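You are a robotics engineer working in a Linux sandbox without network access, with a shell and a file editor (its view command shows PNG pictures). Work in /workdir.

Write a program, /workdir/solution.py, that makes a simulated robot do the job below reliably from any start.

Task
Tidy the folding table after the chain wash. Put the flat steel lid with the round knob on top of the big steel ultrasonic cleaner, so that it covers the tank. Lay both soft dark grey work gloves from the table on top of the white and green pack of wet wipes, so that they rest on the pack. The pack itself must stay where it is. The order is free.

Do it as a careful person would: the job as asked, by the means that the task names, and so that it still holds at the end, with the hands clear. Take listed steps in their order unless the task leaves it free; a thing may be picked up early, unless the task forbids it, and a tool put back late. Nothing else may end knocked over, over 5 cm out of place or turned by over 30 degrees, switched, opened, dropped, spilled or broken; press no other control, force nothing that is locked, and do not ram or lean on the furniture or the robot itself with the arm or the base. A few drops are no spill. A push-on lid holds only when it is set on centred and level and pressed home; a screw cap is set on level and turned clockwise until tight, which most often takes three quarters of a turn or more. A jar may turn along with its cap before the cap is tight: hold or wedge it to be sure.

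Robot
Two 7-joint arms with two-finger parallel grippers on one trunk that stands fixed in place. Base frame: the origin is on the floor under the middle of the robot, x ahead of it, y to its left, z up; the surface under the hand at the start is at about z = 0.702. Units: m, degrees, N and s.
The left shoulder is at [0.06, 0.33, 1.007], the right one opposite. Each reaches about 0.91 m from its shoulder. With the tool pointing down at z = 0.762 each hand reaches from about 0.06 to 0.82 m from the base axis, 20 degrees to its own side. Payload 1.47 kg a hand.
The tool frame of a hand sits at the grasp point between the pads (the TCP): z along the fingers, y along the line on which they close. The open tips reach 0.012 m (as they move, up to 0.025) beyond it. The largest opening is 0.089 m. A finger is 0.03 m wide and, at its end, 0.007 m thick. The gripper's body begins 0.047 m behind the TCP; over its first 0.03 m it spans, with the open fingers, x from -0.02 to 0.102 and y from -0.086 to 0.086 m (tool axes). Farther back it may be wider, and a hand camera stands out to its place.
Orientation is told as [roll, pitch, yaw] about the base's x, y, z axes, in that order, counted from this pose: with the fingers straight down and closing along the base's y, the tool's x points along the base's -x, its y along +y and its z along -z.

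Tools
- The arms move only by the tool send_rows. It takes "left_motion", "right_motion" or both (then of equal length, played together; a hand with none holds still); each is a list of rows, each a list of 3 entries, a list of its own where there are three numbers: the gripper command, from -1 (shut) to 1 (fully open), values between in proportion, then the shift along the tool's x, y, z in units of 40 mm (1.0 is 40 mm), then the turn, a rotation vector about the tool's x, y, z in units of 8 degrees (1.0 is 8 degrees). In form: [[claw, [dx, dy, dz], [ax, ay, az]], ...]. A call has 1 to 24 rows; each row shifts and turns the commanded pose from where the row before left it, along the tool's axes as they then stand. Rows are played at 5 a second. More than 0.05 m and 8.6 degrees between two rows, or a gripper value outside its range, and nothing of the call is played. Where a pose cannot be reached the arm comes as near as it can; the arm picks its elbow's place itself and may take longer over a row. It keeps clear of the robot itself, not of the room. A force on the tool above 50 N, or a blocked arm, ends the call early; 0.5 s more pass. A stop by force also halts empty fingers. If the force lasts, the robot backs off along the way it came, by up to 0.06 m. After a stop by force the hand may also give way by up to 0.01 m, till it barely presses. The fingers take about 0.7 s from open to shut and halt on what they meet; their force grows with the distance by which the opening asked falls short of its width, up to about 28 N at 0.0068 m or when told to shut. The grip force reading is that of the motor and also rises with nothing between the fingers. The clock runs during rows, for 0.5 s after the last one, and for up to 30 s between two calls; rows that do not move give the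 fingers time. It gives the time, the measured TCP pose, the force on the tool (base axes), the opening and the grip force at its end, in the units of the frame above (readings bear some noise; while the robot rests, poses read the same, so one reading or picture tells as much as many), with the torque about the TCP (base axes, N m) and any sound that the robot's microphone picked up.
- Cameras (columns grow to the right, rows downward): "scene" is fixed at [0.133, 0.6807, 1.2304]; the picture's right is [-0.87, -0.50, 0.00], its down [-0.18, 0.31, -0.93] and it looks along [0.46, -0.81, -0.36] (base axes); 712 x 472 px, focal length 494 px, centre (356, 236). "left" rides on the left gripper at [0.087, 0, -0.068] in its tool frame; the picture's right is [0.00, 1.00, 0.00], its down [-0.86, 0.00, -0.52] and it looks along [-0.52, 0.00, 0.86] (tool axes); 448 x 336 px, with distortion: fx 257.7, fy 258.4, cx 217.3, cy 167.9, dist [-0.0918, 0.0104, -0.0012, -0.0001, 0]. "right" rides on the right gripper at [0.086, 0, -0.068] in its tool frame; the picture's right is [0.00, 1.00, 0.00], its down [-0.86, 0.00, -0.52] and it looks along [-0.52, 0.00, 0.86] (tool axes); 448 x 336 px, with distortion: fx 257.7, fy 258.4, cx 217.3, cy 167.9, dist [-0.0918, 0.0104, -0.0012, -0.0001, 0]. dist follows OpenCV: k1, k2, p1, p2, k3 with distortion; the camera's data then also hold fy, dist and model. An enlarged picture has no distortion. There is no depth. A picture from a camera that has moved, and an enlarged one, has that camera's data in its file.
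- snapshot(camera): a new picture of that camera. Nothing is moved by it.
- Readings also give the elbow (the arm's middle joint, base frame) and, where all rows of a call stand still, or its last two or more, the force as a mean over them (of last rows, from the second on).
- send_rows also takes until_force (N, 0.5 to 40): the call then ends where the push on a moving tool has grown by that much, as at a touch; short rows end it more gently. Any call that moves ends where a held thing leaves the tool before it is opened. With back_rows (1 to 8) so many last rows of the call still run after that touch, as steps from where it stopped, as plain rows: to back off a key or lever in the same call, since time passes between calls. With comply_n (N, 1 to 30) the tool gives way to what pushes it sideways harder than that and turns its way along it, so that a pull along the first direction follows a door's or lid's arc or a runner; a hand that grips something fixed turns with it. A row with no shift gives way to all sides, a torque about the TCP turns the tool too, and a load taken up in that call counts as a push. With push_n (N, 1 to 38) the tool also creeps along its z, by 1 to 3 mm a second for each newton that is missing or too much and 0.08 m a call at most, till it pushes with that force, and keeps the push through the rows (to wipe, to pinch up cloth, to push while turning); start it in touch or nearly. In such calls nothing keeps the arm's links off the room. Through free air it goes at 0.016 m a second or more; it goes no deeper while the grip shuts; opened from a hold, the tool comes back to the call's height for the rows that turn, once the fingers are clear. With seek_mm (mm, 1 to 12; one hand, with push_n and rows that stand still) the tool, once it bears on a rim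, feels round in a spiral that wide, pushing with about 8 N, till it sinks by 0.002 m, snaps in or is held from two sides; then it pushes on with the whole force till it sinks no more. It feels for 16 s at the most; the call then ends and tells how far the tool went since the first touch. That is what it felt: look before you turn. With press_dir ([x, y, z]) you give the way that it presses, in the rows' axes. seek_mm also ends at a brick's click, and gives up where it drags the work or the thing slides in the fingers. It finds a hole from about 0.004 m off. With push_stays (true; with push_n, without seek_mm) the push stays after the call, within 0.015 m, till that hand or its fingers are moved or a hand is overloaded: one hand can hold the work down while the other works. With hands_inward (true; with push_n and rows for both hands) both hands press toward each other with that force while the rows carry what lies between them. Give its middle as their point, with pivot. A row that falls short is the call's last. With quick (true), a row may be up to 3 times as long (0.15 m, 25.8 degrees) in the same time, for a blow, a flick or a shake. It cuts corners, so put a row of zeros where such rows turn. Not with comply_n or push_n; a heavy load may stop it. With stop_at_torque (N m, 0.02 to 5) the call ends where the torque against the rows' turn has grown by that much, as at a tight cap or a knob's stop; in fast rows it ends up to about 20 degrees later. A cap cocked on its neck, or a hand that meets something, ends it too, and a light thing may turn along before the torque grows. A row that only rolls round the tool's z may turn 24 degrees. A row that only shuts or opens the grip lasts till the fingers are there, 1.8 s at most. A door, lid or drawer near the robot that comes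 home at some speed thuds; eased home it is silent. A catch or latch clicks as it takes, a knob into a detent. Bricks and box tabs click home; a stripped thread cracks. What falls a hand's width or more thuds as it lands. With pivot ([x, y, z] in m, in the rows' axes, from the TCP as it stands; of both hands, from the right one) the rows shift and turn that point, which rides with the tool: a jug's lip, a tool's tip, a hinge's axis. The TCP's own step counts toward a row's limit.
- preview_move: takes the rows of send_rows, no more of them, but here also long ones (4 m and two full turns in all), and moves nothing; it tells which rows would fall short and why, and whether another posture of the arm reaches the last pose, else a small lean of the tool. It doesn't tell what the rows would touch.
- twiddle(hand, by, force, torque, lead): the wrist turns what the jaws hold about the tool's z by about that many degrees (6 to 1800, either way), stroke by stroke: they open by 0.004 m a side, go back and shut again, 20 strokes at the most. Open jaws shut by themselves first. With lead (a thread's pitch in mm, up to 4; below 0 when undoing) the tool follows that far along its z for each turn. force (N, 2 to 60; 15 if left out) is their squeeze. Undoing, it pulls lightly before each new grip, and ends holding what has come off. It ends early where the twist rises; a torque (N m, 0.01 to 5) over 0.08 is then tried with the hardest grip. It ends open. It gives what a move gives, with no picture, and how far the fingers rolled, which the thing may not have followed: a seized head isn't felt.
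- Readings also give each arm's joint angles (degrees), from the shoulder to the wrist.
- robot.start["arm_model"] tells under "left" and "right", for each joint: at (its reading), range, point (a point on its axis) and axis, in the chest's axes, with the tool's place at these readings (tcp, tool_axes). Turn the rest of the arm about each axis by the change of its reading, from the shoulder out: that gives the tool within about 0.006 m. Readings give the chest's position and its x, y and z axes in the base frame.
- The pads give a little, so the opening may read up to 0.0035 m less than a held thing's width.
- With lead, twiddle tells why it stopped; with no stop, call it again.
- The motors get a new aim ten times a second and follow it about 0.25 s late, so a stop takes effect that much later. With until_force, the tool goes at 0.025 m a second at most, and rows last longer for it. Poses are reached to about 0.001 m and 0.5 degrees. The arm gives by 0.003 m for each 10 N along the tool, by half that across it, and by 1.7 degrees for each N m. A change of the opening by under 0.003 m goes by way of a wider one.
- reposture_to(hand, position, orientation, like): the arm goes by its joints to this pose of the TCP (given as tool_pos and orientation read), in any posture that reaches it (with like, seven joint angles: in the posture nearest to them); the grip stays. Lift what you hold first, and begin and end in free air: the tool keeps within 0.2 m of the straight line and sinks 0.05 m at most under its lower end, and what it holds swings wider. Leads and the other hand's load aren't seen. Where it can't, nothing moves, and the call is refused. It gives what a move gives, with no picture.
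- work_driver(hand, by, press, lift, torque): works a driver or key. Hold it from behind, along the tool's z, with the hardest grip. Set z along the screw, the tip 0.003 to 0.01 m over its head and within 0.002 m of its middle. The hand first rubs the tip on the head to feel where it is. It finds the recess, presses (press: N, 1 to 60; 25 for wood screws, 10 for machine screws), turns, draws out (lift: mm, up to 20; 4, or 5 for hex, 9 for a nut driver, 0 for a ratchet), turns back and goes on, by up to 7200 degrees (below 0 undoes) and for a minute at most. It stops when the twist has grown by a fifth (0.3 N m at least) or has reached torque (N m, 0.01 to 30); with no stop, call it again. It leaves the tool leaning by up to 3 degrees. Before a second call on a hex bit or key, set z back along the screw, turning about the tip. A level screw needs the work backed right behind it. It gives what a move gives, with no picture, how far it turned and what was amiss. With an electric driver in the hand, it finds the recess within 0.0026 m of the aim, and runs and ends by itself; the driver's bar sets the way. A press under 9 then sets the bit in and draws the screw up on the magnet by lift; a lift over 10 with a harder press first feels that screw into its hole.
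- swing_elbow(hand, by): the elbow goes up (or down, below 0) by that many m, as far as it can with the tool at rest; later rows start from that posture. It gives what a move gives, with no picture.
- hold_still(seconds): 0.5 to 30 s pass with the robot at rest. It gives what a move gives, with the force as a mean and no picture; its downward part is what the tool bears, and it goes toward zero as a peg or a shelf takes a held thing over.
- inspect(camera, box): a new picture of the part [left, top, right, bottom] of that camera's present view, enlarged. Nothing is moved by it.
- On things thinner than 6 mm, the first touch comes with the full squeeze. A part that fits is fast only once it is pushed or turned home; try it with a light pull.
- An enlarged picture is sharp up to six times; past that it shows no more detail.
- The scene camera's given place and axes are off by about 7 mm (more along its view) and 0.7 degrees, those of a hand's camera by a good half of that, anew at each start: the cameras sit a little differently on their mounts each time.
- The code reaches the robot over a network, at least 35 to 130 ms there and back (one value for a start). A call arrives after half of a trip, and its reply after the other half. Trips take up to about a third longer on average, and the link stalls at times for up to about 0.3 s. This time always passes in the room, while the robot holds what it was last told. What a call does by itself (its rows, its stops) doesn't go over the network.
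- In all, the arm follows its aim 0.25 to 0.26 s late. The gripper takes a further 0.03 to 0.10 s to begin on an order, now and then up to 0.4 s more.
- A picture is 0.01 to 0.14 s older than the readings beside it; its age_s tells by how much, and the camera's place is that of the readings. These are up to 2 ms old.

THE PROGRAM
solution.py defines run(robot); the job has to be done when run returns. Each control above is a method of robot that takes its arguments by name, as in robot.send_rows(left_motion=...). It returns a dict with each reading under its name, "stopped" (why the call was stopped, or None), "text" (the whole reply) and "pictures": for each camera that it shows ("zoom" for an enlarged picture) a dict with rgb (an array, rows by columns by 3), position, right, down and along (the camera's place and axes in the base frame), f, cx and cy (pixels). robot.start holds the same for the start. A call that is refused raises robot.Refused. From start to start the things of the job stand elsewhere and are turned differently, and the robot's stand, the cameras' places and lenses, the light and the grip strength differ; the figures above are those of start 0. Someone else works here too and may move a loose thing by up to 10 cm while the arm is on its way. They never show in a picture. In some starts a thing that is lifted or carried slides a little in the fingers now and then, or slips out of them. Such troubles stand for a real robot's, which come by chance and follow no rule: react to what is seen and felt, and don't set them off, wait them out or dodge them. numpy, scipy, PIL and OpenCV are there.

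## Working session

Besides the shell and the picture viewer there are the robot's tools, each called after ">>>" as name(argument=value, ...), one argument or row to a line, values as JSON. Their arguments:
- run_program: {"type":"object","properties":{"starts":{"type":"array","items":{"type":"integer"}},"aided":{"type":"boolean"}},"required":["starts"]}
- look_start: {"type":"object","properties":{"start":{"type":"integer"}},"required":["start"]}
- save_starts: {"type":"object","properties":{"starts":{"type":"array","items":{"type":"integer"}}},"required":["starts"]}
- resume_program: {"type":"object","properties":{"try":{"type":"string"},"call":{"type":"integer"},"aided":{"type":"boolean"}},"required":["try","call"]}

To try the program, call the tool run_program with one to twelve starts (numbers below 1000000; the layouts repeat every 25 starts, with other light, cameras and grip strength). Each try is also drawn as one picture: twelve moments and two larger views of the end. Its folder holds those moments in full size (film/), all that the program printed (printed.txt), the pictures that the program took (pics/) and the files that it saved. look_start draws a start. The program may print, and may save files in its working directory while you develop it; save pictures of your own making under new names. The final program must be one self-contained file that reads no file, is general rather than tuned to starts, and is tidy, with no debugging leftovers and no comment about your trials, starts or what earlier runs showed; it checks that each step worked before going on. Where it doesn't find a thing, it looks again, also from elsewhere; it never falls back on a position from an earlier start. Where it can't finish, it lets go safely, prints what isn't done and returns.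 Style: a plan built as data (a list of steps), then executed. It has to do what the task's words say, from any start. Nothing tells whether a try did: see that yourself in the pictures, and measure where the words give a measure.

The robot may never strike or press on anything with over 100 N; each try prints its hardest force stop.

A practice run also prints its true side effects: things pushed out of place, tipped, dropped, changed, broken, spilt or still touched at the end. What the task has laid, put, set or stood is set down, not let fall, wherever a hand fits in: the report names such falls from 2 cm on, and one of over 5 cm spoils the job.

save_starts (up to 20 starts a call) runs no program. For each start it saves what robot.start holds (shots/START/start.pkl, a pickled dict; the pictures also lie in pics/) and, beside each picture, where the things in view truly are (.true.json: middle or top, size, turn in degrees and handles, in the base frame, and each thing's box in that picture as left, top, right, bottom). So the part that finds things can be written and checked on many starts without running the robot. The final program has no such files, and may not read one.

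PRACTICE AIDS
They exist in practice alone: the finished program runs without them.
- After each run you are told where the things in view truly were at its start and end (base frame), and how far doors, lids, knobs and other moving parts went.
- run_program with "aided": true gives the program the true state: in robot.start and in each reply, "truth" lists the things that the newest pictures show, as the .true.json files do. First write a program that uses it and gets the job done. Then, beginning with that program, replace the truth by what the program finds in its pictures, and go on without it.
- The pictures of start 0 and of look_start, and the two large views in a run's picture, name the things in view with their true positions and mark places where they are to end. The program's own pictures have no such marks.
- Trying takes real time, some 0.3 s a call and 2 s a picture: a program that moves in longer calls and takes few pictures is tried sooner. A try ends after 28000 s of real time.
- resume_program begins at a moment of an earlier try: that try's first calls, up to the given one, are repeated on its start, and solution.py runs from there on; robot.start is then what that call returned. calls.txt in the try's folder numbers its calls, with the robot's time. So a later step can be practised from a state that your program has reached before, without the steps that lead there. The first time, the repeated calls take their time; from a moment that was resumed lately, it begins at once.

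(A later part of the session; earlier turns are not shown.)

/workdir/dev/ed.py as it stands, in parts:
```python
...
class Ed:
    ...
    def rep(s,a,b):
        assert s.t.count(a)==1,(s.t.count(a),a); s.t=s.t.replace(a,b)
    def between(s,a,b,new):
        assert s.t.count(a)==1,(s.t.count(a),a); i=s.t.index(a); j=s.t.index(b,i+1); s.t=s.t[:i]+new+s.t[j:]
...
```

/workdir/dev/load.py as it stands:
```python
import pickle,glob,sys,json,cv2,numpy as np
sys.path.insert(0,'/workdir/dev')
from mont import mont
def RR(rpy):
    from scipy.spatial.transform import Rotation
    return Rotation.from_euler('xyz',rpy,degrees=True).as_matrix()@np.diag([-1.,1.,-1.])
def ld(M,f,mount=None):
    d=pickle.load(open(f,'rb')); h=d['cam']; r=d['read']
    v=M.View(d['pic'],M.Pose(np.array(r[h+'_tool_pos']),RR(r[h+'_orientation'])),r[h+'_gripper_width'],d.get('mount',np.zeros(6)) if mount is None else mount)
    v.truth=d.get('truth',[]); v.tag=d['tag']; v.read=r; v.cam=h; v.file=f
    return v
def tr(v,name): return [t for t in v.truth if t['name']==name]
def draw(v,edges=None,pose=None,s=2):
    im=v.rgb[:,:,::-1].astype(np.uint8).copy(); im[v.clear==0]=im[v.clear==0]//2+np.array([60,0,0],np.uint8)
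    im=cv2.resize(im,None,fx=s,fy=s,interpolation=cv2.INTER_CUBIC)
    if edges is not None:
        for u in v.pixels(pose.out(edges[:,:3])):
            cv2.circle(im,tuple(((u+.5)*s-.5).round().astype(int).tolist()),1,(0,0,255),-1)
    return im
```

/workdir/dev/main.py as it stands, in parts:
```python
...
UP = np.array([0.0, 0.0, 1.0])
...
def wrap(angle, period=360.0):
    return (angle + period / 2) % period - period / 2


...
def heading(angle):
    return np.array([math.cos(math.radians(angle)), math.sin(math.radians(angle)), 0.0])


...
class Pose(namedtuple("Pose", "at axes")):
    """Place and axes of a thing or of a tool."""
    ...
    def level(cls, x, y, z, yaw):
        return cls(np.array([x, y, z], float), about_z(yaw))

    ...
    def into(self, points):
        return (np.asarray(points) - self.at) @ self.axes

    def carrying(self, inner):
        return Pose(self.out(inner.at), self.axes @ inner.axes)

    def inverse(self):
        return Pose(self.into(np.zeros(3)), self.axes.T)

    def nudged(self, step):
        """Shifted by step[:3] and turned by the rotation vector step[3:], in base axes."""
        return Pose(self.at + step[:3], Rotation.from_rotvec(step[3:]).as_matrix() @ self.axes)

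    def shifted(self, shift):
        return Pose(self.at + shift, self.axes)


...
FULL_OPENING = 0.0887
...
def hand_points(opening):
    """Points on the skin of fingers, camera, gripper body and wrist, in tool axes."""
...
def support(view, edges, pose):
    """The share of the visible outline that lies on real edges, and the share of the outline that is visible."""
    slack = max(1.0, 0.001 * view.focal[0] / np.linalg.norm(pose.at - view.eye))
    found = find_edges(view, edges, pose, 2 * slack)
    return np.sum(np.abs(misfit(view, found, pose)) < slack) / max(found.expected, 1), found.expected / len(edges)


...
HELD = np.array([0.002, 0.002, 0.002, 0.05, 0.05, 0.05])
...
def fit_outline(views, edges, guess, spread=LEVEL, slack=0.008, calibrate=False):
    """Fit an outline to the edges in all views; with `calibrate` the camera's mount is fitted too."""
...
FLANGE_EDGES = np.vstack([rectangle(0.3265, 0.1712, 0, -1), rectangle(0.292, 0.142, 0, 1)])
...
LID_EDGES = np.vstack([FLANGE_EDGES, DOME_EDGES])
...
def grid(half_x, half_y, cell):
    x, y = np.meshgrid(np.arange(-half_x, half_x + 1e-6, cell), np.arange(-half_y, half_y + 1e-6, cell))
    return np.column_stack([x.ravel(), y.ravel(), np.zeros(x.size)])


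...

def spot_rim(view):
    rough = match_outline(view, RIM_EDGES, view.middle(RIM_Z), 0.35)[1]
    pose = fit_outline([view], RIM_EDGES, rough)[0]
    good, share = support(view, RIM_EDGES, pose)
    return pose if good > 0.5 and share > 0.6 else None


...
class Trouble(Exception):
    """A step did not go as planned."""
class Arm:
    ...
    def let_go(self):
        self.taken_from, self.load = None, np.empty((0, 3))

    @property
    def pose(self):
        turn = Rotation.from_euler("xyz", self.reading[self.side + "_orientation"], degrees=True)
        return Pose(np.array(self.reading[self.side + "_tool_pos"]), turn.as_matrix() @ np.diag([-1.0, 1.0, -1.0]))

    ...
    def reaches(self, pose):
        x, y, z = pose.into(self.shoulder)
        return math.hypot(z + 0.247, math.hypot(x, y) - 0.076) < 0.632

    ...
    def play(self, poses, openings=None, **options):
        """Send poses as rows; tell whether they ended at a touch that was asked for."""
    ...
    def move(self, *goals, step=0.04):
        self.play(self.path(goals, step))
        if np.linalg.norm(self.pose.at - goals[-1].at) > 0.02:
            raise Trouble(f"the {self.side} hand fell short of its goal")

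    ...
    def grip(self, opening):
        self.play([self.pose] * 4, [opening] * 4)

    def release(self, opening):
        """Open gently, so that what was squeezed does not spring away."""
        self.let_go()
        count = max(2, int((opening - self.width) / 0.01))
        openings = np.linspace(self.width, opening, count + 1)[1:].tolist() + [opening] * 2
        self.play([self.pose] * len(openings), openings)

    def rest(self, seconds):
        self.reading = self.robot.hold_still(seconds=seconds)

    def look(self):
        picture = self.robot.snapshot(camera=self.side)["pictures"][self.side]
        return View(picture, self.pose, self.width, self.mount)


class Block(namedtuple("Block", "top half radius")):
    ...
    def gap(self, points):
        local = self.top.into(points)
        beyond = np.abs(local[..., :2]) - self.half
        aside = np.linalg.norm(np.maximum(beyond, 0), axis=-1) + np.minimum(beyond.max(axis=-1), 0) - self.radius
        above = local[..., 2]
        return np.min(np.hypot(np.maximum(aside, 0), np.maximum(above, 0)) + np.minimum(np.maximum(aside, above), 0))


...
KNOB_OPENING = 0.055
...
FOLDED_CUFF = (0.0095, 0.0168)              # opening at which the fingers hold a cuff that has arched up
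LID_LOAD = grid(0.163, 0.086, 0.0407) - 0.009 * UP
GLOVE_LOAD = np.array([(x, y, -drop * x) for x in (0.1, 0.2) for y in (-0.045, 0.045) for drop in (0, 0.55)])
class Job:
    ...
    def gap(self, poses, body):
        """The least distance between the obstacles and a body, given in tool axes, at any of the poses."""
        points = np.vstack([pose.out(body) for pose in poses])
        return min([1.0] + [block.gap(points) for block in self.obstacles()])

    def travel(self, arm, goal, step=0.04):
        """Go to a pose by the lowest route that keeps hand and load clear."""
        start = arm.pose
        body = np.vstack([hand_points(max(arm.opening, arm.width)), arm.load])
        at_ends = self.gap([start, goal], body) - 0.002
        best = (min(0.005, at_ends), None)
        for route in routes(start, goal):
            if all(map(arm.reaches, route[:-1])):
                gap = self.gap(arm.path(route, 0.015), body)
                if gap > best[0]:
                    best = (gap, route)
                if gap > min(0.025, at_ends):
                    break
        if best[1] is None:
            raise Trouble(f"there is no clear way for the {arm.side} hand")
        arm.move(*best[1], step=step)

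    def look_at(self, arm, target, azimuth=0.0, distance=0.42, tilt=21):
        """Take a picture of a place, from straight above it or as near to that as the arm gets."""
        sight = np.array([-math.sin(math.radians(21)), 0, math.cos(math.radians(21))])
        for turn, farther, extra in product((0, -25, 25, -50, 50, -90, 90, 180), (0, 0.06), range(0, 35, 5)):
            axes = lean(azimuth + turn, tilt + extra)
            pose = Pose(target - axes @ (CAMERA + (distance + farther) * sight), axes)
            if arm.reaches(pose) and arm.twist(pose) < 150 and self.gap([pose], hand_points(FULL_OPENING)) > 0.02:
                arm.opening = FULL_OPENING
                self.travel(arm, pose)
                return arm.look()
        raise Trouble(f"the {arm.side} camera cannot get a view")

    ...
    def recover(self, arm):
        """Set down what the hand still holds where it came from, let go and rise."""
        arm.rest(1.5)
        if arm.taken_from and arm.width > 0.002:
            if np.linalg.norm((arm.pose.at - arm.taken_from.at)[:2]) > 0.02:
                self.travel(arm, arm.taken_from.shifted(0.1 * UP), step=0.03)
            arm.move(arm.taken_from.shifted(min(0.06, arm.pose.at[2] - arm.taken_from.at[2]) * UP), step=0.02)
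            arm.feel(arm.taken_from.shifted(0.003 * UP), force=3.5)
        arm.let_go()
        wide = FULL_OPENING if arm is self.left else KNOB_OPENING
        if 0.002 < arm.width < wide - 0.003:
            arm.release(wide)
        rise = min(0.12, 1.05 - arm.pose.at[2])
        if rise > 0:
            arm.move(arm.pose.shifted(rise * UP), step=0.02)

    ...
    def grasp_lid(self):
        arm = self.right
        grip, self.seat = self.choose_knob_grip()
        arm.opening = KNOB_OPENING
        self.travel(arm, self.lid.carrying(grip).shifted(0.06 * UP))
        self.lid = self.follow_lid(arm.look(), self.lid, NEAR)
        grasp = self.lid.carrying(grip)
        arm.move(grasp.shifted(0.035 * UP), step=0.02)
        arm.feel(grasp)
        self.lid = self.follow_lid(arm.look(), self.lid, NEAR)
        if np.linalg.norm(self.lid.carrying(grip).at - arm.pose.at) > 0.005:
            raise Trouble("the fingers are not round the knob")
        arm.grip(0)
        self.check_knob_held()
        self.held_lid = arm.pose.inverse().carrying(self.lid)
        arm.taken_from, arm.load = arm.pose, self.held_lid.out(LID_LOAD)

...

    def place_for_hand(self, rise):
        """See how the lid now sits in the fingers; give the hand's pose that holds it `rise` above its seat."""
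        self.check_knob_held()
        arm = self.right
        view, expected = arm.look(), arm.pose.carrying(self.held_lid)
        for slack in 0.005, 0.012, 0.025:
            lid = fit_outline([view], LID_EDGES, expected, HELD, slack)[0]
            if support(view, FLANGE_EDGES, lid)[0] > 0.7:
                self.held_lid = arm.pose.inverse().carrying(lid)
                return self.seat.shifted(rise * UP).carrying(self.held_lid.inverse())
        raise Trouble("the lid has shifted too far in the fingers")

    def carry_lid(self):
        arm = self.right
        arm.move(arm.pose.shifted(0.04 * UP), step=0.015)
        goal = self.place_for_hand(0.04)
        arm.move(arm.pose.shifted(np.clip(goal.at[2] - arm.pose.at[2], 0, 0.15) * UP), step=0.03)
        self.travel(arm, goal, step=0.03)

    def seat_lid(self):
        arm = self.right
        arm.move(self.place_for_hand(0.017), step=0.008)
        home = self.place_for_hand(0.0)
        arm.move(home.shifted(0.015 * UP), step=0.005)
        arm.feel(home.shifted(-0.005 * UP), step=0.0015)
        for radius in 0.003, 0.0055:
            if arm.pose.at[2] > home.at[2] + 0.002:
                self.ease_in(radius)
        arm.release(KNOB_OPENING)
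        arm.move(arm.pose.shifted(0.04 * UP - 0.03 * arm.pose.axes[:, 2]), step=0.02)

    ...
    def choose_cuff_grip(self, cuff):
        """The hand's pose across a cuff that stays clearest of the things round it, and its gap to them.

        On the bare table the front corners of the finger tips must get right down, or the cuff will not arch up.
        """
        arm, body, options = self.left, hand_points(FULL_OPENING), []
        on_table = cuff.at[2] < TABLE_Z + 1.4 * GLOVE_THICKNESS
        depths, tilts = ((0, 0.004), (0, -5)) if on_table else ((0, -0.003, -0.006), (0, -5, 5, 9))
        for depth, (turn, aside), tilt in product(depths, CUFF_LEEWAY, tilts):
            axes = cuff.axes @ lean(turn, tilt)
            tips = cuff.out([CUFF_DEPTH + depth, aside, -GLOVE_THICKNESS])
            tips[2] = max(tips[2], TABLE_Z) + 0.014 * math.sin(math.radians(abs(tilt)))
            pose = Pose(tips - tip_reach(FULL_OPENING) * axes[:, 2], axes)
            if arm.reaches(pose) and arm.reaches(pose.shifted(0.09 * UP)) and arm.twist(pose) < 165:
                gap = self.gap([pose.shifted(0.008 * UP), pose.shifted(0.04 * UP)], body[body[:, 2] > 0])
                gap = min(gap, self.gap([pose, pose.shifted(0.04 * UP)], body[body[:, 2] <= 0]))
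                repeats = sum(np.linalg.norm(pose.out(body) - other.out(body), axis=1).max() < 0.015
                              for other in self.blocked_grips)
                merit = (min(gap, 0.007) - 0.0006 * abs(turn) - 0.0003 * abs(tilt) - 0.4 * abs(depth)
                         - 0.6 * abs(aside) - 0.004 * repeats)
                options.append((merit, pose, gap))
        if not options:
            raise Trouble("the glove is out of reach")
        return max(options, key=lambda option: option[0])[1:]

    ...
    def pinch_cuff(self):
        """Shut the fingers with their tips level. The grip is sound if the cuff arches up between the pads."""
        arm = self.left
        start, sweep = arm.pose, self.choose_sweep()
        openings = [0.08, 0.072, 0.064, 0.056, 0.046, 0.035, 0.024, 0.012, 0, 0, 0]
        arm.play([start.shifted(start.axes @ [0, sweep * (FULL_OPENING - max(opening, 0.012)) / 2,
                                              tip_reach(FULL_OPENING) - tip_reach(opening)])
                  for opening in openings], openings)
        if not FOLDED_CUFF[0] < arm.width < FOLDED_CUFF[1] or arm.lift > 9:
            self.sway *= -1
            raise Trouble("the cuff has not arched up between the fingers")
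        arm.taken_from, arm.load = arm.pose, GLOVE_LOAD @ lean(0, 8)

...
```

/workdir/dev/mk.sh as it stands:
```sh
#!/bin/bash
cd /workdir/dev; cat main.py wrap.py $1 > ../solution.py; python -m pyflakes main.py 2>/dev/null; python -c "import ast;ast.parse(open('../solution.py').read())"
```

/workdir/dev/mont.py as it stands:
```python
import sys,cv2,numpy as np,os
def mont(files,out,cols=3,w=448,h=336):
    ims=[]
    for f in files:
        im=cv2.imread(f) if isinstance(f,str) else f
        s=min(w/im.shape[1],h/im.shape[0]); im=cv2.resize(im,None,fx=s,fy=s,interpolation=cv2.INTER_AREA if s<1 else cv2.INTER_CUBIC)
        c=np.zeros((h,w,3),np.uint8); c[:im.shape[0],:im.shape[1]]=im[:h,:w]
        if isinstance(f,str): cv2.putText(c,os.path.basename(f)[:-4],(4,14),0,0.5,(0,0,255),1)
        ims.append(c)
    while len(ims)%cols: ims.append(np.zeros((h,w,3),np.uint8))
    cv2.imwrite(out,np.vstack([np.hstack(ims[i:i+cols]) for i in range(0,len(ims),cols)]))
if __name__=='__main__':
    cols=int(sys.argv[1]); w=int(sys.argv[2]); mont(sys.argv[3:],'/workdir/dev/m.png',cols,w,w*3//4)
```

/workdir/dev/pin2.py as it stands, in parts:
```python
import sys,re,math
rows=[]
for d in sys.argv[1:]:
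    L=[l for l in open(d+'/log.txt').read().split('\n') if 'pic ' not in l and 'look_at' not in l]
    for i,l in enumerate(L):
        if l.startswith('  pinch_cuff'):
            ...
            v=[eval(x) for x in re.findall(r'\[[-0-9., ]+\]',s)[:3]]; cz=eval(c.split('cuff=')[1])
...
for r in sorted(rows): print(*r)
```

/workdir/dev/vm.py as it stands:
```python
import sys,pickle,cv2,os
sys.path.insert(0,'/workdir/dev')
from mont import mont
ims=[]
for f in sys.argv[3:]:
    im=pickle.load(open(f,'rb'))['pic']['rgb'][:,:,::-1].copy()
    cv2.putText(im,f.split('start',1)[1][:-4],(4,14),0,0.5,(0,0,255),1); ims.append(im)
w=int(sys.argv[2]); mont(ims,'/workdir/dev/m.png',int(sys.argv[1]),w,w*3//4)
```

View /workdir/runs/033_start107/film.png

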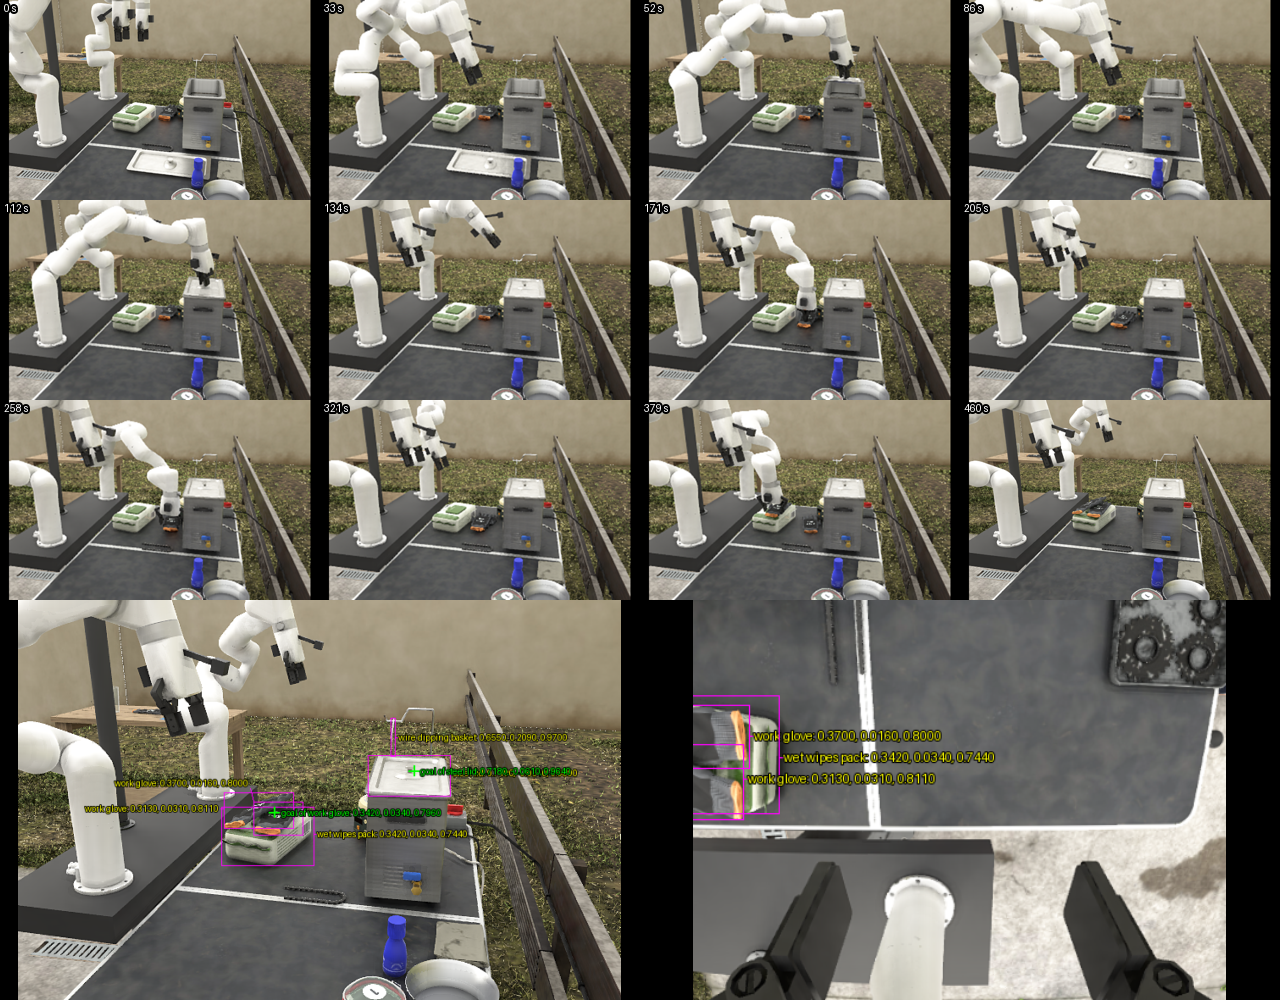

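```bash
cd /workdir/dev; python pin2.py ../runs/033_* | sort -k1,1 -k5,5n | cut -c1-100; ls ../runs/033_start107/*seat_lid*; ls px*.py; cat $(ls -t px*.py | head -1); python vm.py 3 448 $(ls /workdir/runs/033_start107/v*seat_lid.pkl | head -2) $(ls /workdir/runs/033_start107/v*carry_lid.pkl | head -1)
```

```text
stack 730.4 033_start107 tilt  -0.3 depth 36.4 sweep  1.00 F  -0.2 w 12.1 
stack 731.2 033_start107 tilt  -0.3 depth 36.5 sweep -1.00 F   9.4 w  7.2 BAD
stack 730.8 033_start107 tilt   0.0 depth 36.2 sweep  1.00 F   9.9 w  7.9 BAD
stack 731.2 033_start107 tilt   0.1 depth 36.8 sweep -1.00 F  10.8 w  7.5 BAD
stack 734.4 033_start106 tilt   8.7 depth 31.2 sweep -1.00 F   0.2 w 14.6 
stack 733.0 033_start105 tilt   8.8 depth 31.1 sweep -1.00 F   0.5 w 13.1 
stack 732.4 033_start101 tilt   8.9 depth 30.5 sweep -1.00 F   0.0 w 12.4 
stack 732.7 033_start100 tilt   8.9 depth 34.1 sweep -1.00 F   0.0 w 13.2 
stack 732.7 033_start104 tilt   8.9 depth 30.4 sweep -1.00 F   0.4 w 13.1 
stack 733.4 033_start110 tilt   8.9 depth 28.4 sweep -1.00 F  -0.1 w 13.0 
stack 734.0 033_start114 tilt   8.9 depth 32.1 sweep -1.00 F  -0.4 w 13.6 
stack 732.3 033_start109 tilt   9.1 depth 27.9 sweep -1.00 F   0.9 w 13.8 
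stack 734.1 033_start103 tilt   9.2 depth 30.3 sweep -1.00 F  -1.0 w 12.3 
stack 732.4 033_start108 tilt   9.4 depth 27.8 sweep -1.00 F  -0.6 w 13.0 
table 714.4 033_start100 tilt  -0.3 depth 36.8 sweep -1.00 F  -0.9 w 13.4 
table 714.5 033_start105 tilt  -0.2 depth 36.5 sweep -1.00 F   2.4 w 13.1 
table 714.8 033_start103 tilt  -0.1 depth 35.2 sweep -1.00 F   5.8 w 12.7 
table 714.2 033_start101 tilt   0.0 depth 36.4 sweep -1.00 F  -0.9 w 13.2 
table 714.3 033_start110 tilt   0.0 depth 35.7 sweep -1.00 F  -0.3 w 12.7 
table 714.4 033_start104 tilt   0.0 depth 34.7 sweep -1.00 F   2.7 w 12.6 
table 714.4 033_start107 tilt   0.0 depth 34.5 sweep -1.00 F  -0.4 w 12.8 
table 714.4 033_start114 tilt   0.0 depth 36.0 sweep -1.00 F   2.6 w 12.8 
table 714.5 033_start108 tilt   0.0 depth 35.5 sweep -1.00 F   3.5 w 13.3 
table 714.3 033_start106 tilt   0.1 depth 35.1 sweep  1.00 F   3.0 w 16.6 
table 714.3 033_start106 tilt   0.1 depth 35.9 sweep -1.00 F   1.0 w 20.7 BAD
table 714.4 033_start109 tilt   0.1 depth 36.5 sweep -1.00 F   0.2 w 14.0 
../runs/033_start107/v15_seat_lid.pkl
../runs/033_start107/v23_seat_lid.pkl
../runs/033_start107/v24_seat_lid.pkl
px.py
px1.py
px2.py
px3.py
V=[(.7185,0,.038,'A'),(.7185,0,.030,'A'),(.7145,0,.034,'A'),(.7185,8,.030,'A'),(.7185,0,.034,'C'),(.7115,0,.034,'A')]; N=48
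```

View /workdir/dev/m.png

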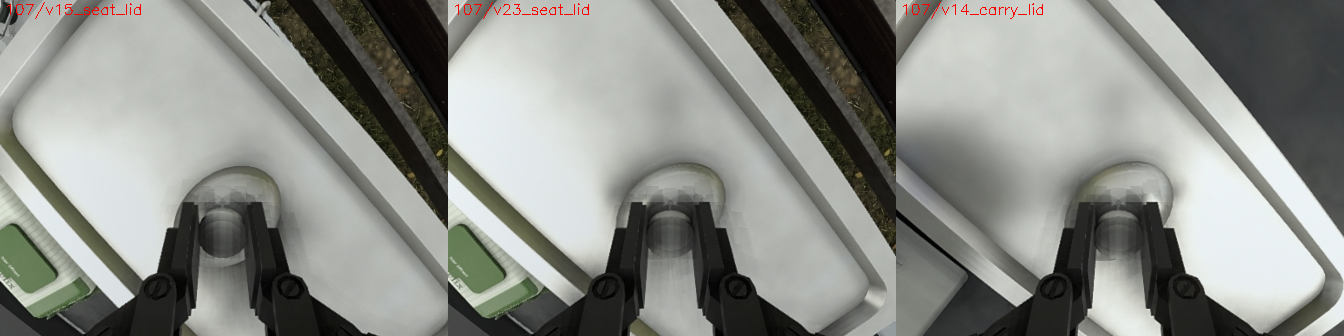

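```bash
cd /workdir/dev; cat > t27.py <<'E'
from load import *
import main as M
R='../runs/033_start107/'
v0=ld(M,R+'v14_carry_lid.pkl'); v=ld(M,R+'v15_seat_lid.pkl')
P=lambda v:M.Pose(np.array(v.read['right_tool_pos']),RR(v.read['right_orientation']))
l0=M.fit_outline([v0],M.LID_EDGES,M.Pose.level(.6073,-.3492,.7116+.041,0.2),M.HELD,0.005)[0]; print(M.support(v0,M.FLANGE_EDGES,l0))
held=P(v0).inverse().carrying(l0); ex=P(v).carrying(held)
def show(l,*a):
    d=ex.into(l.at); print(*a,np.round(d*1000,1),round(M.wrap(l.yaw-ex.yaw),1),round(l.slope,1),np.round(M.support(v,M.FLANGE_EDGES,l),2),round(M.support(v,M.DOME_EDGES,l)[0],2))
for k in 1,2,4:
    for slack in .005,.012,.025,.04:
        show(M.fit_outline([v],M.LID_EDGES,ex,M.HELD*k,slack)[0],k,slack)
for ax in range(3):
  for t in (-.2,-.1,.1,.2):
    r=np.zeros(6); r[3:]=t*P(v).axes[:,ax]
    show(M.fit_outline([v],M.LID_EDGES,ex.nudged(r),M.HELD*2,.012)[0],'ax',ax,t)
E
python t27.py
```

```text
(np.float64(0.8987341772151899), 0.34649122807017546)
1 0.005 [-3.   1.4  0.2] 1.4 0.4 [0.67 0.34] 0.73
1 0.012 [-3.9  1.6 -3.4] 1.3 4.3 [0.58 0.37] 0.77
1 0.025 [-3.9  1.7 -4.2] 1.3 5.8 [0.57 0.37] 0.86
1 0.04 [-3.3  2.1 -3.8] 1.4 7.1 [0.58 0.36] 0.79
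2 0.005 [-3.4  1.4  0.2] 1.4 0.4 [0.65 0.35] 0.77
2 0.012 [-4.2  1.7 -4.4] 1.4 5.7 [0.58 0.37] 0.86
2 0.025 [-3.7  2.  -4. ] 1.5 7.2 [0.55 0.36] 0.96
2 0.04 [-3.3  1.2 -3. ] -0.0 6.2 [0.65 0.37] 0.78
4 0.005 [-4.3  1.4 -2.6] 1.7 2.8 [0.65 0.36] 0.78
4 0.012 [-4.3  1.7 -4.5] 1.5 6.3 [0.57 0.37] 0.95
4 0.025 [-4.   1.8 -4.6] 1.4 6.7 [0.57 0.36] 0.95
4 0.04 [-3.3  1.2 -3. ] -0.0 6.2 [0.65 0.37] 0.78
ax 0 -0.2 [-2.8  0.9 -0.4] -0.8 10.7 [0.98 0.39] 0.87
ax 0 -0.1 [-2.9  0.9 -0.5] -0.8 10.7 [0.98 0.39] 0.91
ax 0 0.1 [-4.2  1.3 -1.9] 1.7 1.7 [0.67 0.36] 0.77
ax 0 0.2 [-3.2  0.8  4.2] 2.3 5.3 [0.59 0.33] 0.82
ax 1 -0.2 [-2.8  0.8 -0.5] -0.8 10.7 [0.98 0.39] 0.91
ax 1 -0.1 [-4.5  1.6 -4.3] 1.9 5.5 [0.56 0.37] 0.91
ax 1 0.1 [-4.2  1.7 -4.5] 1.4 6.3 [0.58 0.37] 0.95
ax 1 0.2 [-4.2  1.8 -4.3] 1.5 6.1 [0.56 0.37] 0.91
ax 2 -0.2 [-4.2  1.4 -1.9] 1.7 1.9 [0.66 0.35] 0.77
ax 2 -0.1 [-4.2  1.4 -2.1] 1.7 2.2 [0.65 0.35] 0.77
ax 2 0.1 [-4.2  1.7 -4.3] 1.4 5.5 [0.59 0.36] 0.86
ax 2 0.2 [-2.1  0.8 -0.5] -9.4 0.2 [0.43 0.36] 0.7
```

```bash
cd /workdir/dev; python - <<'E'
from ed import Ed
with Ed() as e:
    # lid in hand
    e.between("        for slack in 0.005, 0.012, 0.025:\n","    def carry_lid(self):",'''        best = (0.0, None)
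        for slack, tip in [(0.005, np.zeros(3)), (0.012, np.zeros(3)),
                           *((0.012, tilt * heading(way)) for tilt in (0.14, 0.28) for way in range(0, 360, 45))]:
            lid = fit_outline([view], LID_EDGES, expected.nudged(np.r_[0, 0, 0, tip]), HELD * slack / 0.005, slack)[0]
            best = max(best, (support(view, FLANGE_EDGES, lid)[0], lid), key=lambda fit: fit[0])
            if best[0] > 0.85:
                break
        self.held_lid = arm.pose.inverse().carrying(best[1] or expected)
        goal = self.seat.shifted(rise * UP).carrying(self.held_lid.inverse())
        if best[0] < 0.7 or not arm.reaches(goal):
            raise Trouble("the lid has shifted too far in the fingers")
        return goal

''')
    print(e.t[e.t.index("    def place_for_hand"):e.t.index("    def seat_lid")])
E
cat ed.py
```

```text
    def place_for_hand(self, rise):
        """See how the lid now sits in the fingers; give the hand's pose that holds it `rise` above its seat."""
        self.check_knob_held()
        arm = self.right
        view, expected = arm.look(), arm.pose.carrying(self.held_lid)
        best = (0.0, None)
        for slack, tip in [(0.005, np.zeros(3)), (0.012, np.zeros(3)),
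                           *((0.012, tilt * heading(way)) for tilt in (0.14, 0.28) for way in range(0, 360, 45))]:
            lid = fit_outline([view], LID_EDGES, expected.nudged(np.r_[0, 0, 0, tip]), HELD * slack / 0.005, slack)[0]
            best = max(best, (support(view, FLANGE_EDGES, lid)[0], lid), key=lambda fit: fit[0])
            if best[0] > 0.85:
                break
        self.held_lid = arm.pose.inverse().carrying(best[1] or expected)
        goal = self.seat.shifted(rise * UP).carrying(self.held_lid.inverse())
        if best[0] < 0.7 or not arm.reaches(goal):
            raise Trouble("the lid has shifted too far in the fingers")
        return goal

    def carry_lid(self):
        arm = self.right
        arm.move(arm.pose.shifted(0.04 * UP), step=0.015)
        goal = self.place_for_hand(0.04)
        arm.move(arm.pose.shifted(np.clip(goal.at[2] - arm.pose.at[2], 0, 0.15) * UP), step=0.03)
        self.travel(arm, goal, step=0.03)


P='/workdir/dev/main.py'
class Ed:
    def __init__(s): s.t=open(P).read()
    def rep(s,a,b):
        assert s.t.count(a)==1,(s.t.count(a),a); s.t=s.t.replace(a,b)
    def between(s,a,b,new):
        assert s.t.count(a)==1,(s.t.count(a),a); i=s.t.index(a); j=s.t.index(b,i+1); s.t=s.t[:i]+new+s.t[j:]
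    def __enter__(s): return s
    def __exit__(s,e,*a):
        if e is None: open(P,'w').write(s.t)
```

```bash
cd /workdir/dev; python - <<'E'
from ed import Ed
with Ed() as e:
    e.between("        view, expected = arm.look(), arm.pose.carrying(self.held_lid)\n","    def carry_lid(self):",'''        lid = fit_held_lid(arm.look(), arm.pose.carrying(self.held_lid))
        if lid is not None:
            self.held_lid = arm.pose.inverse().carrying(lid)
            home = self.seat.carrying(self.held_lid.inverse())
            if arm.reaches(home):
                return home.shifted(rise * UP)
        raise Trouble("the lid has shifted too far in the fingers")

''')
    e.rep("goal = self.place_for_hand(0.04)","goal = self.place_for_hand(0.055)")
    e.rep("LID_LOAD = grid(0.163, 0.086, 0.0407) - 0.009 * UP","LID_LOAD = grid(0.163, 0.086, 0.0407) - 0.025 * UP   # with room for the lid to tip in the fingers")
    e.rep('''def spot_rim(view):''','''def fit_held_lid(view, expected):
    """The lid in the fingers, where it may have slid and tipped."""
    tips = [tilt * heading(way) for tilt in (0.14, 0.28) for way in range(0, 360, 45)]
    best, best_lid = 0.7, None
    for leeway, tip in [(1, 0 * UP), (2.4, 0 * UP), *product([2.4], tips)]:
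        lid = fit_outline([view], LID_EDGES, expected.nudged(np.r_[0, 0, 0, tip]), leeway * HELD, leeway * 0.005)[0]
        good = support(view, FLANGE_EDGES, lid)[0]
        if good > best:
            best, best_lid = good, lid
        if best > 0.85:
            break
    return best_lid


def spot_rim(view):''')
    # release toward the place where the hand was open
    e.rep('''        self.taken_from, self.load = None, np.empty((0, 3))
''','''        self.taken_from, self.load = None, np.empty((0, 3))
        self.swept = np.zeros(3)            # how far the hand moved aside as it shut
''')
    e.between("    def release(self, opening):","    def rest(self",'''    def release(self, opening, shift=np.zeros(3)):
        """Open gently, so that what was squeezed does not spring away, and move by `shift` meanwhile."""
        self.let_go()
        count = max(2, int((opening - self.width) / 0.01))
        shares = np.minimum(np.arange(1, count + 4) / count, 1)
        self.play([self.pose.shifted(share * shift) for share in shares[1:]],
                  (self.width + shares[:-1] * (opening - self.width)).tolist())

''')
    e.rep('''        arm.let_go()
        wide = FULL_OPENING if arm is self.left else KNOB_OPENING
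        if 0.002 < arm.width < wide - 0.003:
            arm.release(wide)
''','''        wide = FULL_OPENING if arm is self.left else KNOB_OPENING
        if 0.002 < arm.width < wide - 0.003:
            arm.release(wide, -arm.swept)
        arm.let_go()
''')
    e.rep('''        openings = [0.08, 0.072, 0.064, 0.056, 0.046, 0.035, 0.024, 0.012, 0, 0, 0]
''','''        arm.swept = start.axes[:, 1] * sweep * (FULL_OPENING - 0.012) / 2
        openings = [0.08, 0.072, 0.064, 0.056, 0.046, 0.035, 0.024, 0.012, 0, 0, 0]
''')
    # open only where there is room
    e.rep('''    def travel(self, arm, goal, step=0.04):
        """Go to a pose by the lowest route that keeps hand and load clear."""
        start = arm.pose
''','''    def travel(self, arm, goal, step=0.04, opening=None):
        """Go to a pose by the lowest route that keeps hand and load clear. Open on the way only if there is room."""
        start = arm.pose
        if opening and self.gap([start], hand_points(opening)) > 0.01:
            arm.opening = opening
''')
    e.rep('''        arm.move(*best[1], step=step)
''','''        arm.move(*best[1], step=step)
        if opening and arm.opening != opening:
            arm.grip(opening)
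''')
    e.rep('''                arm.opening = FULL_OPENING
                self.travel(arm, pose)
''','''                self.travel(arm, pose, opening=FULL_OPENING)
''')
    e.rep('''        arm.opening = FULL_OPENING
        self.travel(arm, arm.parking)''','''        self.travel(arm, arm.parking, opening=FULL_OPENING)''')
    e.rep('''        arm.opening = KNOB_OPENING
        self.travel(arm, self.lid.carrying(grip).shifted(0.06 * UP))''','''        self.travel(arm, self.lid.carrying(grip).shifted(0.06 * UP), opening=KNOB_OPENING)''')
    e.rep('''        arm.opening = FULL_OPENING
        self.travel(arm, grasp.shifted(0.04 * UP), step=0.025)''','''        self.travel(arm, grasp.shifted(0.04 * UP), step=0.025, opening=FULL_OPENING)''')
    # grip preference
    e.rep('''        On the bare table the front corners of the finger tips must get right down, or the cuff will not arch up.
''','''        The cuff arches up best under upright fingers on the bare table, and under leaning ones on another glove.
''')
    e.rep("((0, 0.004), (0, -5)) if on_table else ((0, -0.003, -0.006), (0, -5, 5, 9))","((0, 0.004), (0, -5)) if on_table else ((-0.003, 0, -0.006), (9, 12, 5))")
    e.rep('''                merit = (min(gap, 0.007) - 0.0006 * abs(turn) - 0.0003 * abs(tilt) - 0.4 * abs(depth)
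                         - 0.6 * abs(aside) - 0.004 * repeats)''','''                merit = (min(gap, 0.007) - 0.0006 * abs(turn) - 0.0006 * abs(tilt - tilts[0])
                         - 0.4 * abs(depth - depths[0]) - 0.6 * abs(aside) - 0.004 * repeats)''')
E
sed -n '/def recover/,/# Taking stock/p' main.py; cat t14.py | head -50
```

```text
    def recover(self, arm):
        """Set down what the hand still holds where it came from, let go and rise."""
        arm.rest(1.5)
        if arm.taken_from and arm.width > 0.002:
            if np.linalg.norm((arm.pose.at - arm.taken_from.at)[:2]) > 0.02:
                self.travel(arm, arm.taken_from.shifted(0.1 * UP), step=0.03)
            arm.move(arm.taken_from.shifted(min(0.06, arm.pose.at[2] - arm.taken_from.at[2]) * UP), step=0.02)
            arm.feel(arm.taken_from.shifted(0.003 * UP), force=3.5)
        wide = FULL_OPENING if arm is self.left else KNOB_OPENING
        if 0.002 < arm.width < wide - 0.003:
            arm.release(wide, -arm.swept)
        arm.let_go()
        rise = min(0.12, 1.05 - arm.pose.at[2])
        if rise > 0:
            arm.move(arm.pose.shifted(rise * UP), step=0.02)

    # Taking stock
from load import *
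import main as M, time
def layout(s):
    T=[t for k in('left','right','scene') for t in json.load(open(f'/workdir/shots/{s}/pics/000_{k}.true.json'))['things']]
    g=lambda n:[t for t in T if t['name']==n][0]
    class R: start=pickle.load(open(f'/workdir/shots/{s}/start.pkl','rb'))
    j=M.Job(R); C=np.array(g('cleaner rim')['top'])
    j.rim=M.Pose.level(*C,g('cleaner rim')['yaw']); j.pack=M.Pose.level(*g('wet wipes pack')['centre'][:2],M.PACK_Z,g('wet wipes pack')['yaw'])
    j.lid=M.Pose.level(*g('steel lid')['centre'][:2],M.LID_Z,g('steel lid')['yaw'])
    j.pot=M.Pose.level(C[0]-.063,C[1]+.27,M.POT_Z,0)
    j.cuff=M.Pose.level(C[0]-.2255,C[1]+.160,.735,81.5)
    return j
def put(arm,P):
    from scipy.spatial.transform import Rotation
    arm.reading=dict(arm.reading); arm.reading[arm.side+'_tool_pos']=P.at.tolist(); arm.reading[arm.side+'_orientation']=Rotation.from_matrix(P.axes@np.diag([-1.,1,-1])).as_euler('xyz',degrees=True).tolist()
def tilt(P): return round(np.degrees(np.arcsin(P.axes[2,0])))
if __name__=='__main__':
  for s in range(25):
    j=layout(s); a=j.left; t0=time.time(); grip,seat=j.choose_knob_grip(); t1=time.time()
    g,gap=j.choose_cuff_grip(j.cuff); out=[]
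    moves=[]
    a.move=lambda *G,step=0: moves.append(G)
    for k in range(2):
        put(a,g.shifted([-.037,0,.09])); a.opening=0; a.reading['left_gripper_width']=.012; a.load=M.GLOVE_LOAD@M.lean(0,8)
        b=j.choose_bed(); j.travel(a,b.shifted(.1*M.UP)); L=j.pack.into(b.at); gl=M.Pose.level(*b.out([0,0,0])[:2],.81,b.yaw); gl=M.Pose(gl.out([.08,0,0]),gl.axes)
        out.append((round(a.azimuth(b)),round(L[1]*1000),tilt(b),round(j.gap([b.shifted(.04*M.UP)],M.hand_points(.086))*1000),len(moves[-1]),round(max(p.at[2] for p in moves[-1]),2))); j.laid=[gl]
    print(s,'pack',(j.pack.at-j.rim.at)[:2].round(2),round(j.pack.yaw),'knob',tilt(grip),'cuff gap',round(gap*1000),round(g.yaw-81.5),tilt(g),(j.cuff.into(g.at)[:2]*1000).round(),str(out).replace('np.float64','').replace(' ',''),round(t1-t0,1),round(time.time()-t1,1))
```

```bash
cd /workdir/dev; python - <<'E'
from ed import Ed
with Ed() as e:
    e.rep('''        self.taken_from, self.load = None, np.empty((0, 3))
        self.swept = np.zeros(3)            # how far the hand moved aside as it shut
''','''        self.taken_from = self.last_open = None
        self.load = np.empty((0, 3))
''')
    e.rep('''    def release(self, opening, shift=np.zeros(3)):
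        """Open gently, so that what was squeezed does not spring away, and move by `shift` meanwhile."""
        self.let_go()
''','''    def release(self, opening, toward=None):
        """Open gently, so that what was squeezed does not spring away. Meanwhile move level `toward` a pose."""
        shift = ((toward or self.pose).at - self.pose.at) * [1, 1, 0]
        self.let_go()
''')
    e.rep("arm.release(wide, -arm.swept)","arm.release(wide, arm.last_open)")
    e.rep('''        arm.swept = start.axes[:, 1] * sweep * (FULL_OPENING - 0.012) / 2
''','''        arm.last_open = start
''')
    e.rep('''        """Set down what the hand still holds where it came from, let go and rise."""''','''        """Set down what the hand still holds where it came from, open where the hand was last open, and rise."""''')
E
python t14.py | cut -c1-150; cat > t28.py <<'E'
exec(open('t27.py').read().split("for k in")[0]); import time
t=time.time(); show(M.fit_held_lid(v,ex)); print(time.time()-t)
for f in sorted(glob.glob('../runs/03[23]*/v*seat_lid.pkl'))[::3]:
    v=ld(M,f); print(round(M.support(v,M.FLANGE_EDGES,M.fit_outline([v],M.LID_EDGES,M.Pose.level(0,0,0,0),M.HELD,.005)[0])[0],2) if 0 else '',end='')
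E
python t28.py; ./mk.sh
```

```text
0 pack [-0.21  0.02] 100 knob 30 cuff gap 6 0 9 [31. -0.] [(-81,-29,15,17,5,(0.92)),(-75,37,15,32,5,(0.98))] 0.2 1.2
1 pack [-0.27  0.07] 174 knob 16 cuff gap 6 0 9 [31. -0.] [(-1,37,15,55,5,(0.92)),(-11,-37,15,32,5,(0.98))] 0.3 0.9
2 pack [-0.2   0.01] -88 knob 16 cuff gap 6 0 9 [31. -0.] [(81,6,8,16,4,(0.92)),(87,-37,15,32,4,(0.92))] 0.3 0.7
3 pack [-0.37 -0.  ] -7 knob 16 cuff gap 6 0 9 [31. -0.] [(-2,-37,15,55,5,(0.92)),(-12,37,15,32,3,(0.98))] 0.2 0.9
4 pack [-0.42  0.01] 8 knob 40 cuff gap 6 0 9 [31. -0.] [(13,-37,15,55,5,(0.92)),(3,37,15,32,3,(0.92))] 0.2 0.7
5 pack [-0.26  0.02] 92 knob 20 cuff gap 6 0 9 [31. -0.] [(97,-37,15,41,4,(0.92)),(87,37,15,32,3,(0.92))] 0.2 0.6
6 pack [-0.3   0.04] -18 knob 16 cuff gap 6 0 9 [31. -0.] [(-13,-37,15,55,5,(0.92)),(-23,37,15,32,5,(0.98))] 0.3 1.0
7 pack [-0.38  0.1 ] -101 knob 16 cuff gap -14 0 9 [31. -3.] [(84,37,15,55,1,(0.92)),(74,-37,15,32,3,(0.92))] 0.3 0.5
8 pack [-0.4   0.09] 113 knob 24 cuff gap 6 0 9 [31. -0.] [(-62,37,15,55,5,(0.92)),(-72,-37,15,32,5,(0.92))] 0.3 1.1
9 pack [-0.28 -0.01] -6 knob 16 cuff gap 6 0 9 [31. -0.] [(-1,-37,15,55,5,(0.92)),(-11,37,15,32,5,(0.92))] 0.3 0.8
10 pack [-0.38  0.01] -138 knob 16 cuff gap 6 0 9 [31. -0.] [(47,37,15,55,1,(0.92)),(37,-37,15,32,3,(0.92))] 0.3 0.5
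11 pack [-0.41 -0.06] 90 knob 20 cuff gap 6 0 9 [31. -0.] [(-85,37,15,55,5,(0.92)),(-95,-37,15,32,5,(0.98))] 0.3 1.2
12 pack [-0.32 -0.01] -161 knob 16 cuff gap 6 0 9 [31. -0.] [(24,37,15,55,5,(0.92)),(14,-37,15,32,5,(0.92))] 0.3 0.8
13 pack [-0.42 -0.01] 98 knob 30 cuff gap 6 0 9 [31. -0.] [(-77,37,15,55,5,(0.92)),(-87,-37,15,32,5,(0.98))] 0.3 1.1
14 pack [-0.4   0.13] -77 knob 16 cuff gap 6 0 9 [31. -0.] [(-72,-37,15,55,5,(0.98)),(-82,37,15,32,5,(0.98))] 0.3 1.1
15 pack [-0.2   0.01] -88 knob 16 cuff gap 6 0 9 [31. -0.] [(81,6,8,16,4,(0.92)),(87,-37,15,32,4,(0.92))] 0.3 0.6
16 pack [-0.26  0.01] -34 knob 16 cuff gap 6 0 9 [31. -0.] [(-29,-37,15,55,5,(0.92)),(-39,37,15,32,5,(0.98))] 0.2 0.9
17 pack [-0.3   0.01] 176 knob 24 cuff gap 6 0 9 [31. -0.] [(1,37,15,55,5,(0.92)),(-9,-37,15,32,5,(0.98))] 0.2 0.8
18 pack [-0.36 -0.03] 6 knob 16 cuff gap 6 0 9 [31. -0.] [(11,-37,15,55,5,(0.92)),(1,37,15,32,5,(0.92))] 0.3 0.7
19 pack [-0.2   0.01] -88 knob 16 cuff gap 6 0 9 [31. -0.] [(81,6,8,16,4,(0.92)),(87,-37,15,32,4,(0.92))] 0.3 0.6
20 pack [-0.25  0.04] -2 knob 16 cuff gap 6 0 9 [31. -0.] [(3,-37,15,55,5,(0.92)),(-7,37,15,32,5,(0.92))] 0.3 0.7
21 pack [-0.37  0.01] -162 knob 16 cuff gap 6 0 9 [31. -0.] [(23,37,15,55,5,(0.92)),(13,-37,15,32,5,(0.92))] 0.2 0.8
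22 pack [-0.38  0.07] 85 knob 24 cuff gap 1 -4 5 [35.  0.] [(90,-37,15,55,1,(0.92)),(80,37,15,32,3,(0.92))] 0.2 0.5
23 pack [-0.26  0.01] -146 knob 16 cuff gap 6 0 9 [31. -0.] [(39,37,15,55,5,(0.92)),(29,-37,15,32,5,(0.92))] 0.3 0.7
24 pack [-0.42  0.11] 144 knob 30 cuff gap 6 0 9 [31. -0.] [(-31,37,15,55,5,(0.92)),(-41,-37,15,32,5,(0.92))] 0.3 0.7
(np.float64(0.8987341772151899), 0.34649122807017546)
[-2.9  0.8 -0.5] -0.8 10.7 [0.98 0.39] 0.91
1.8155364990234375
```

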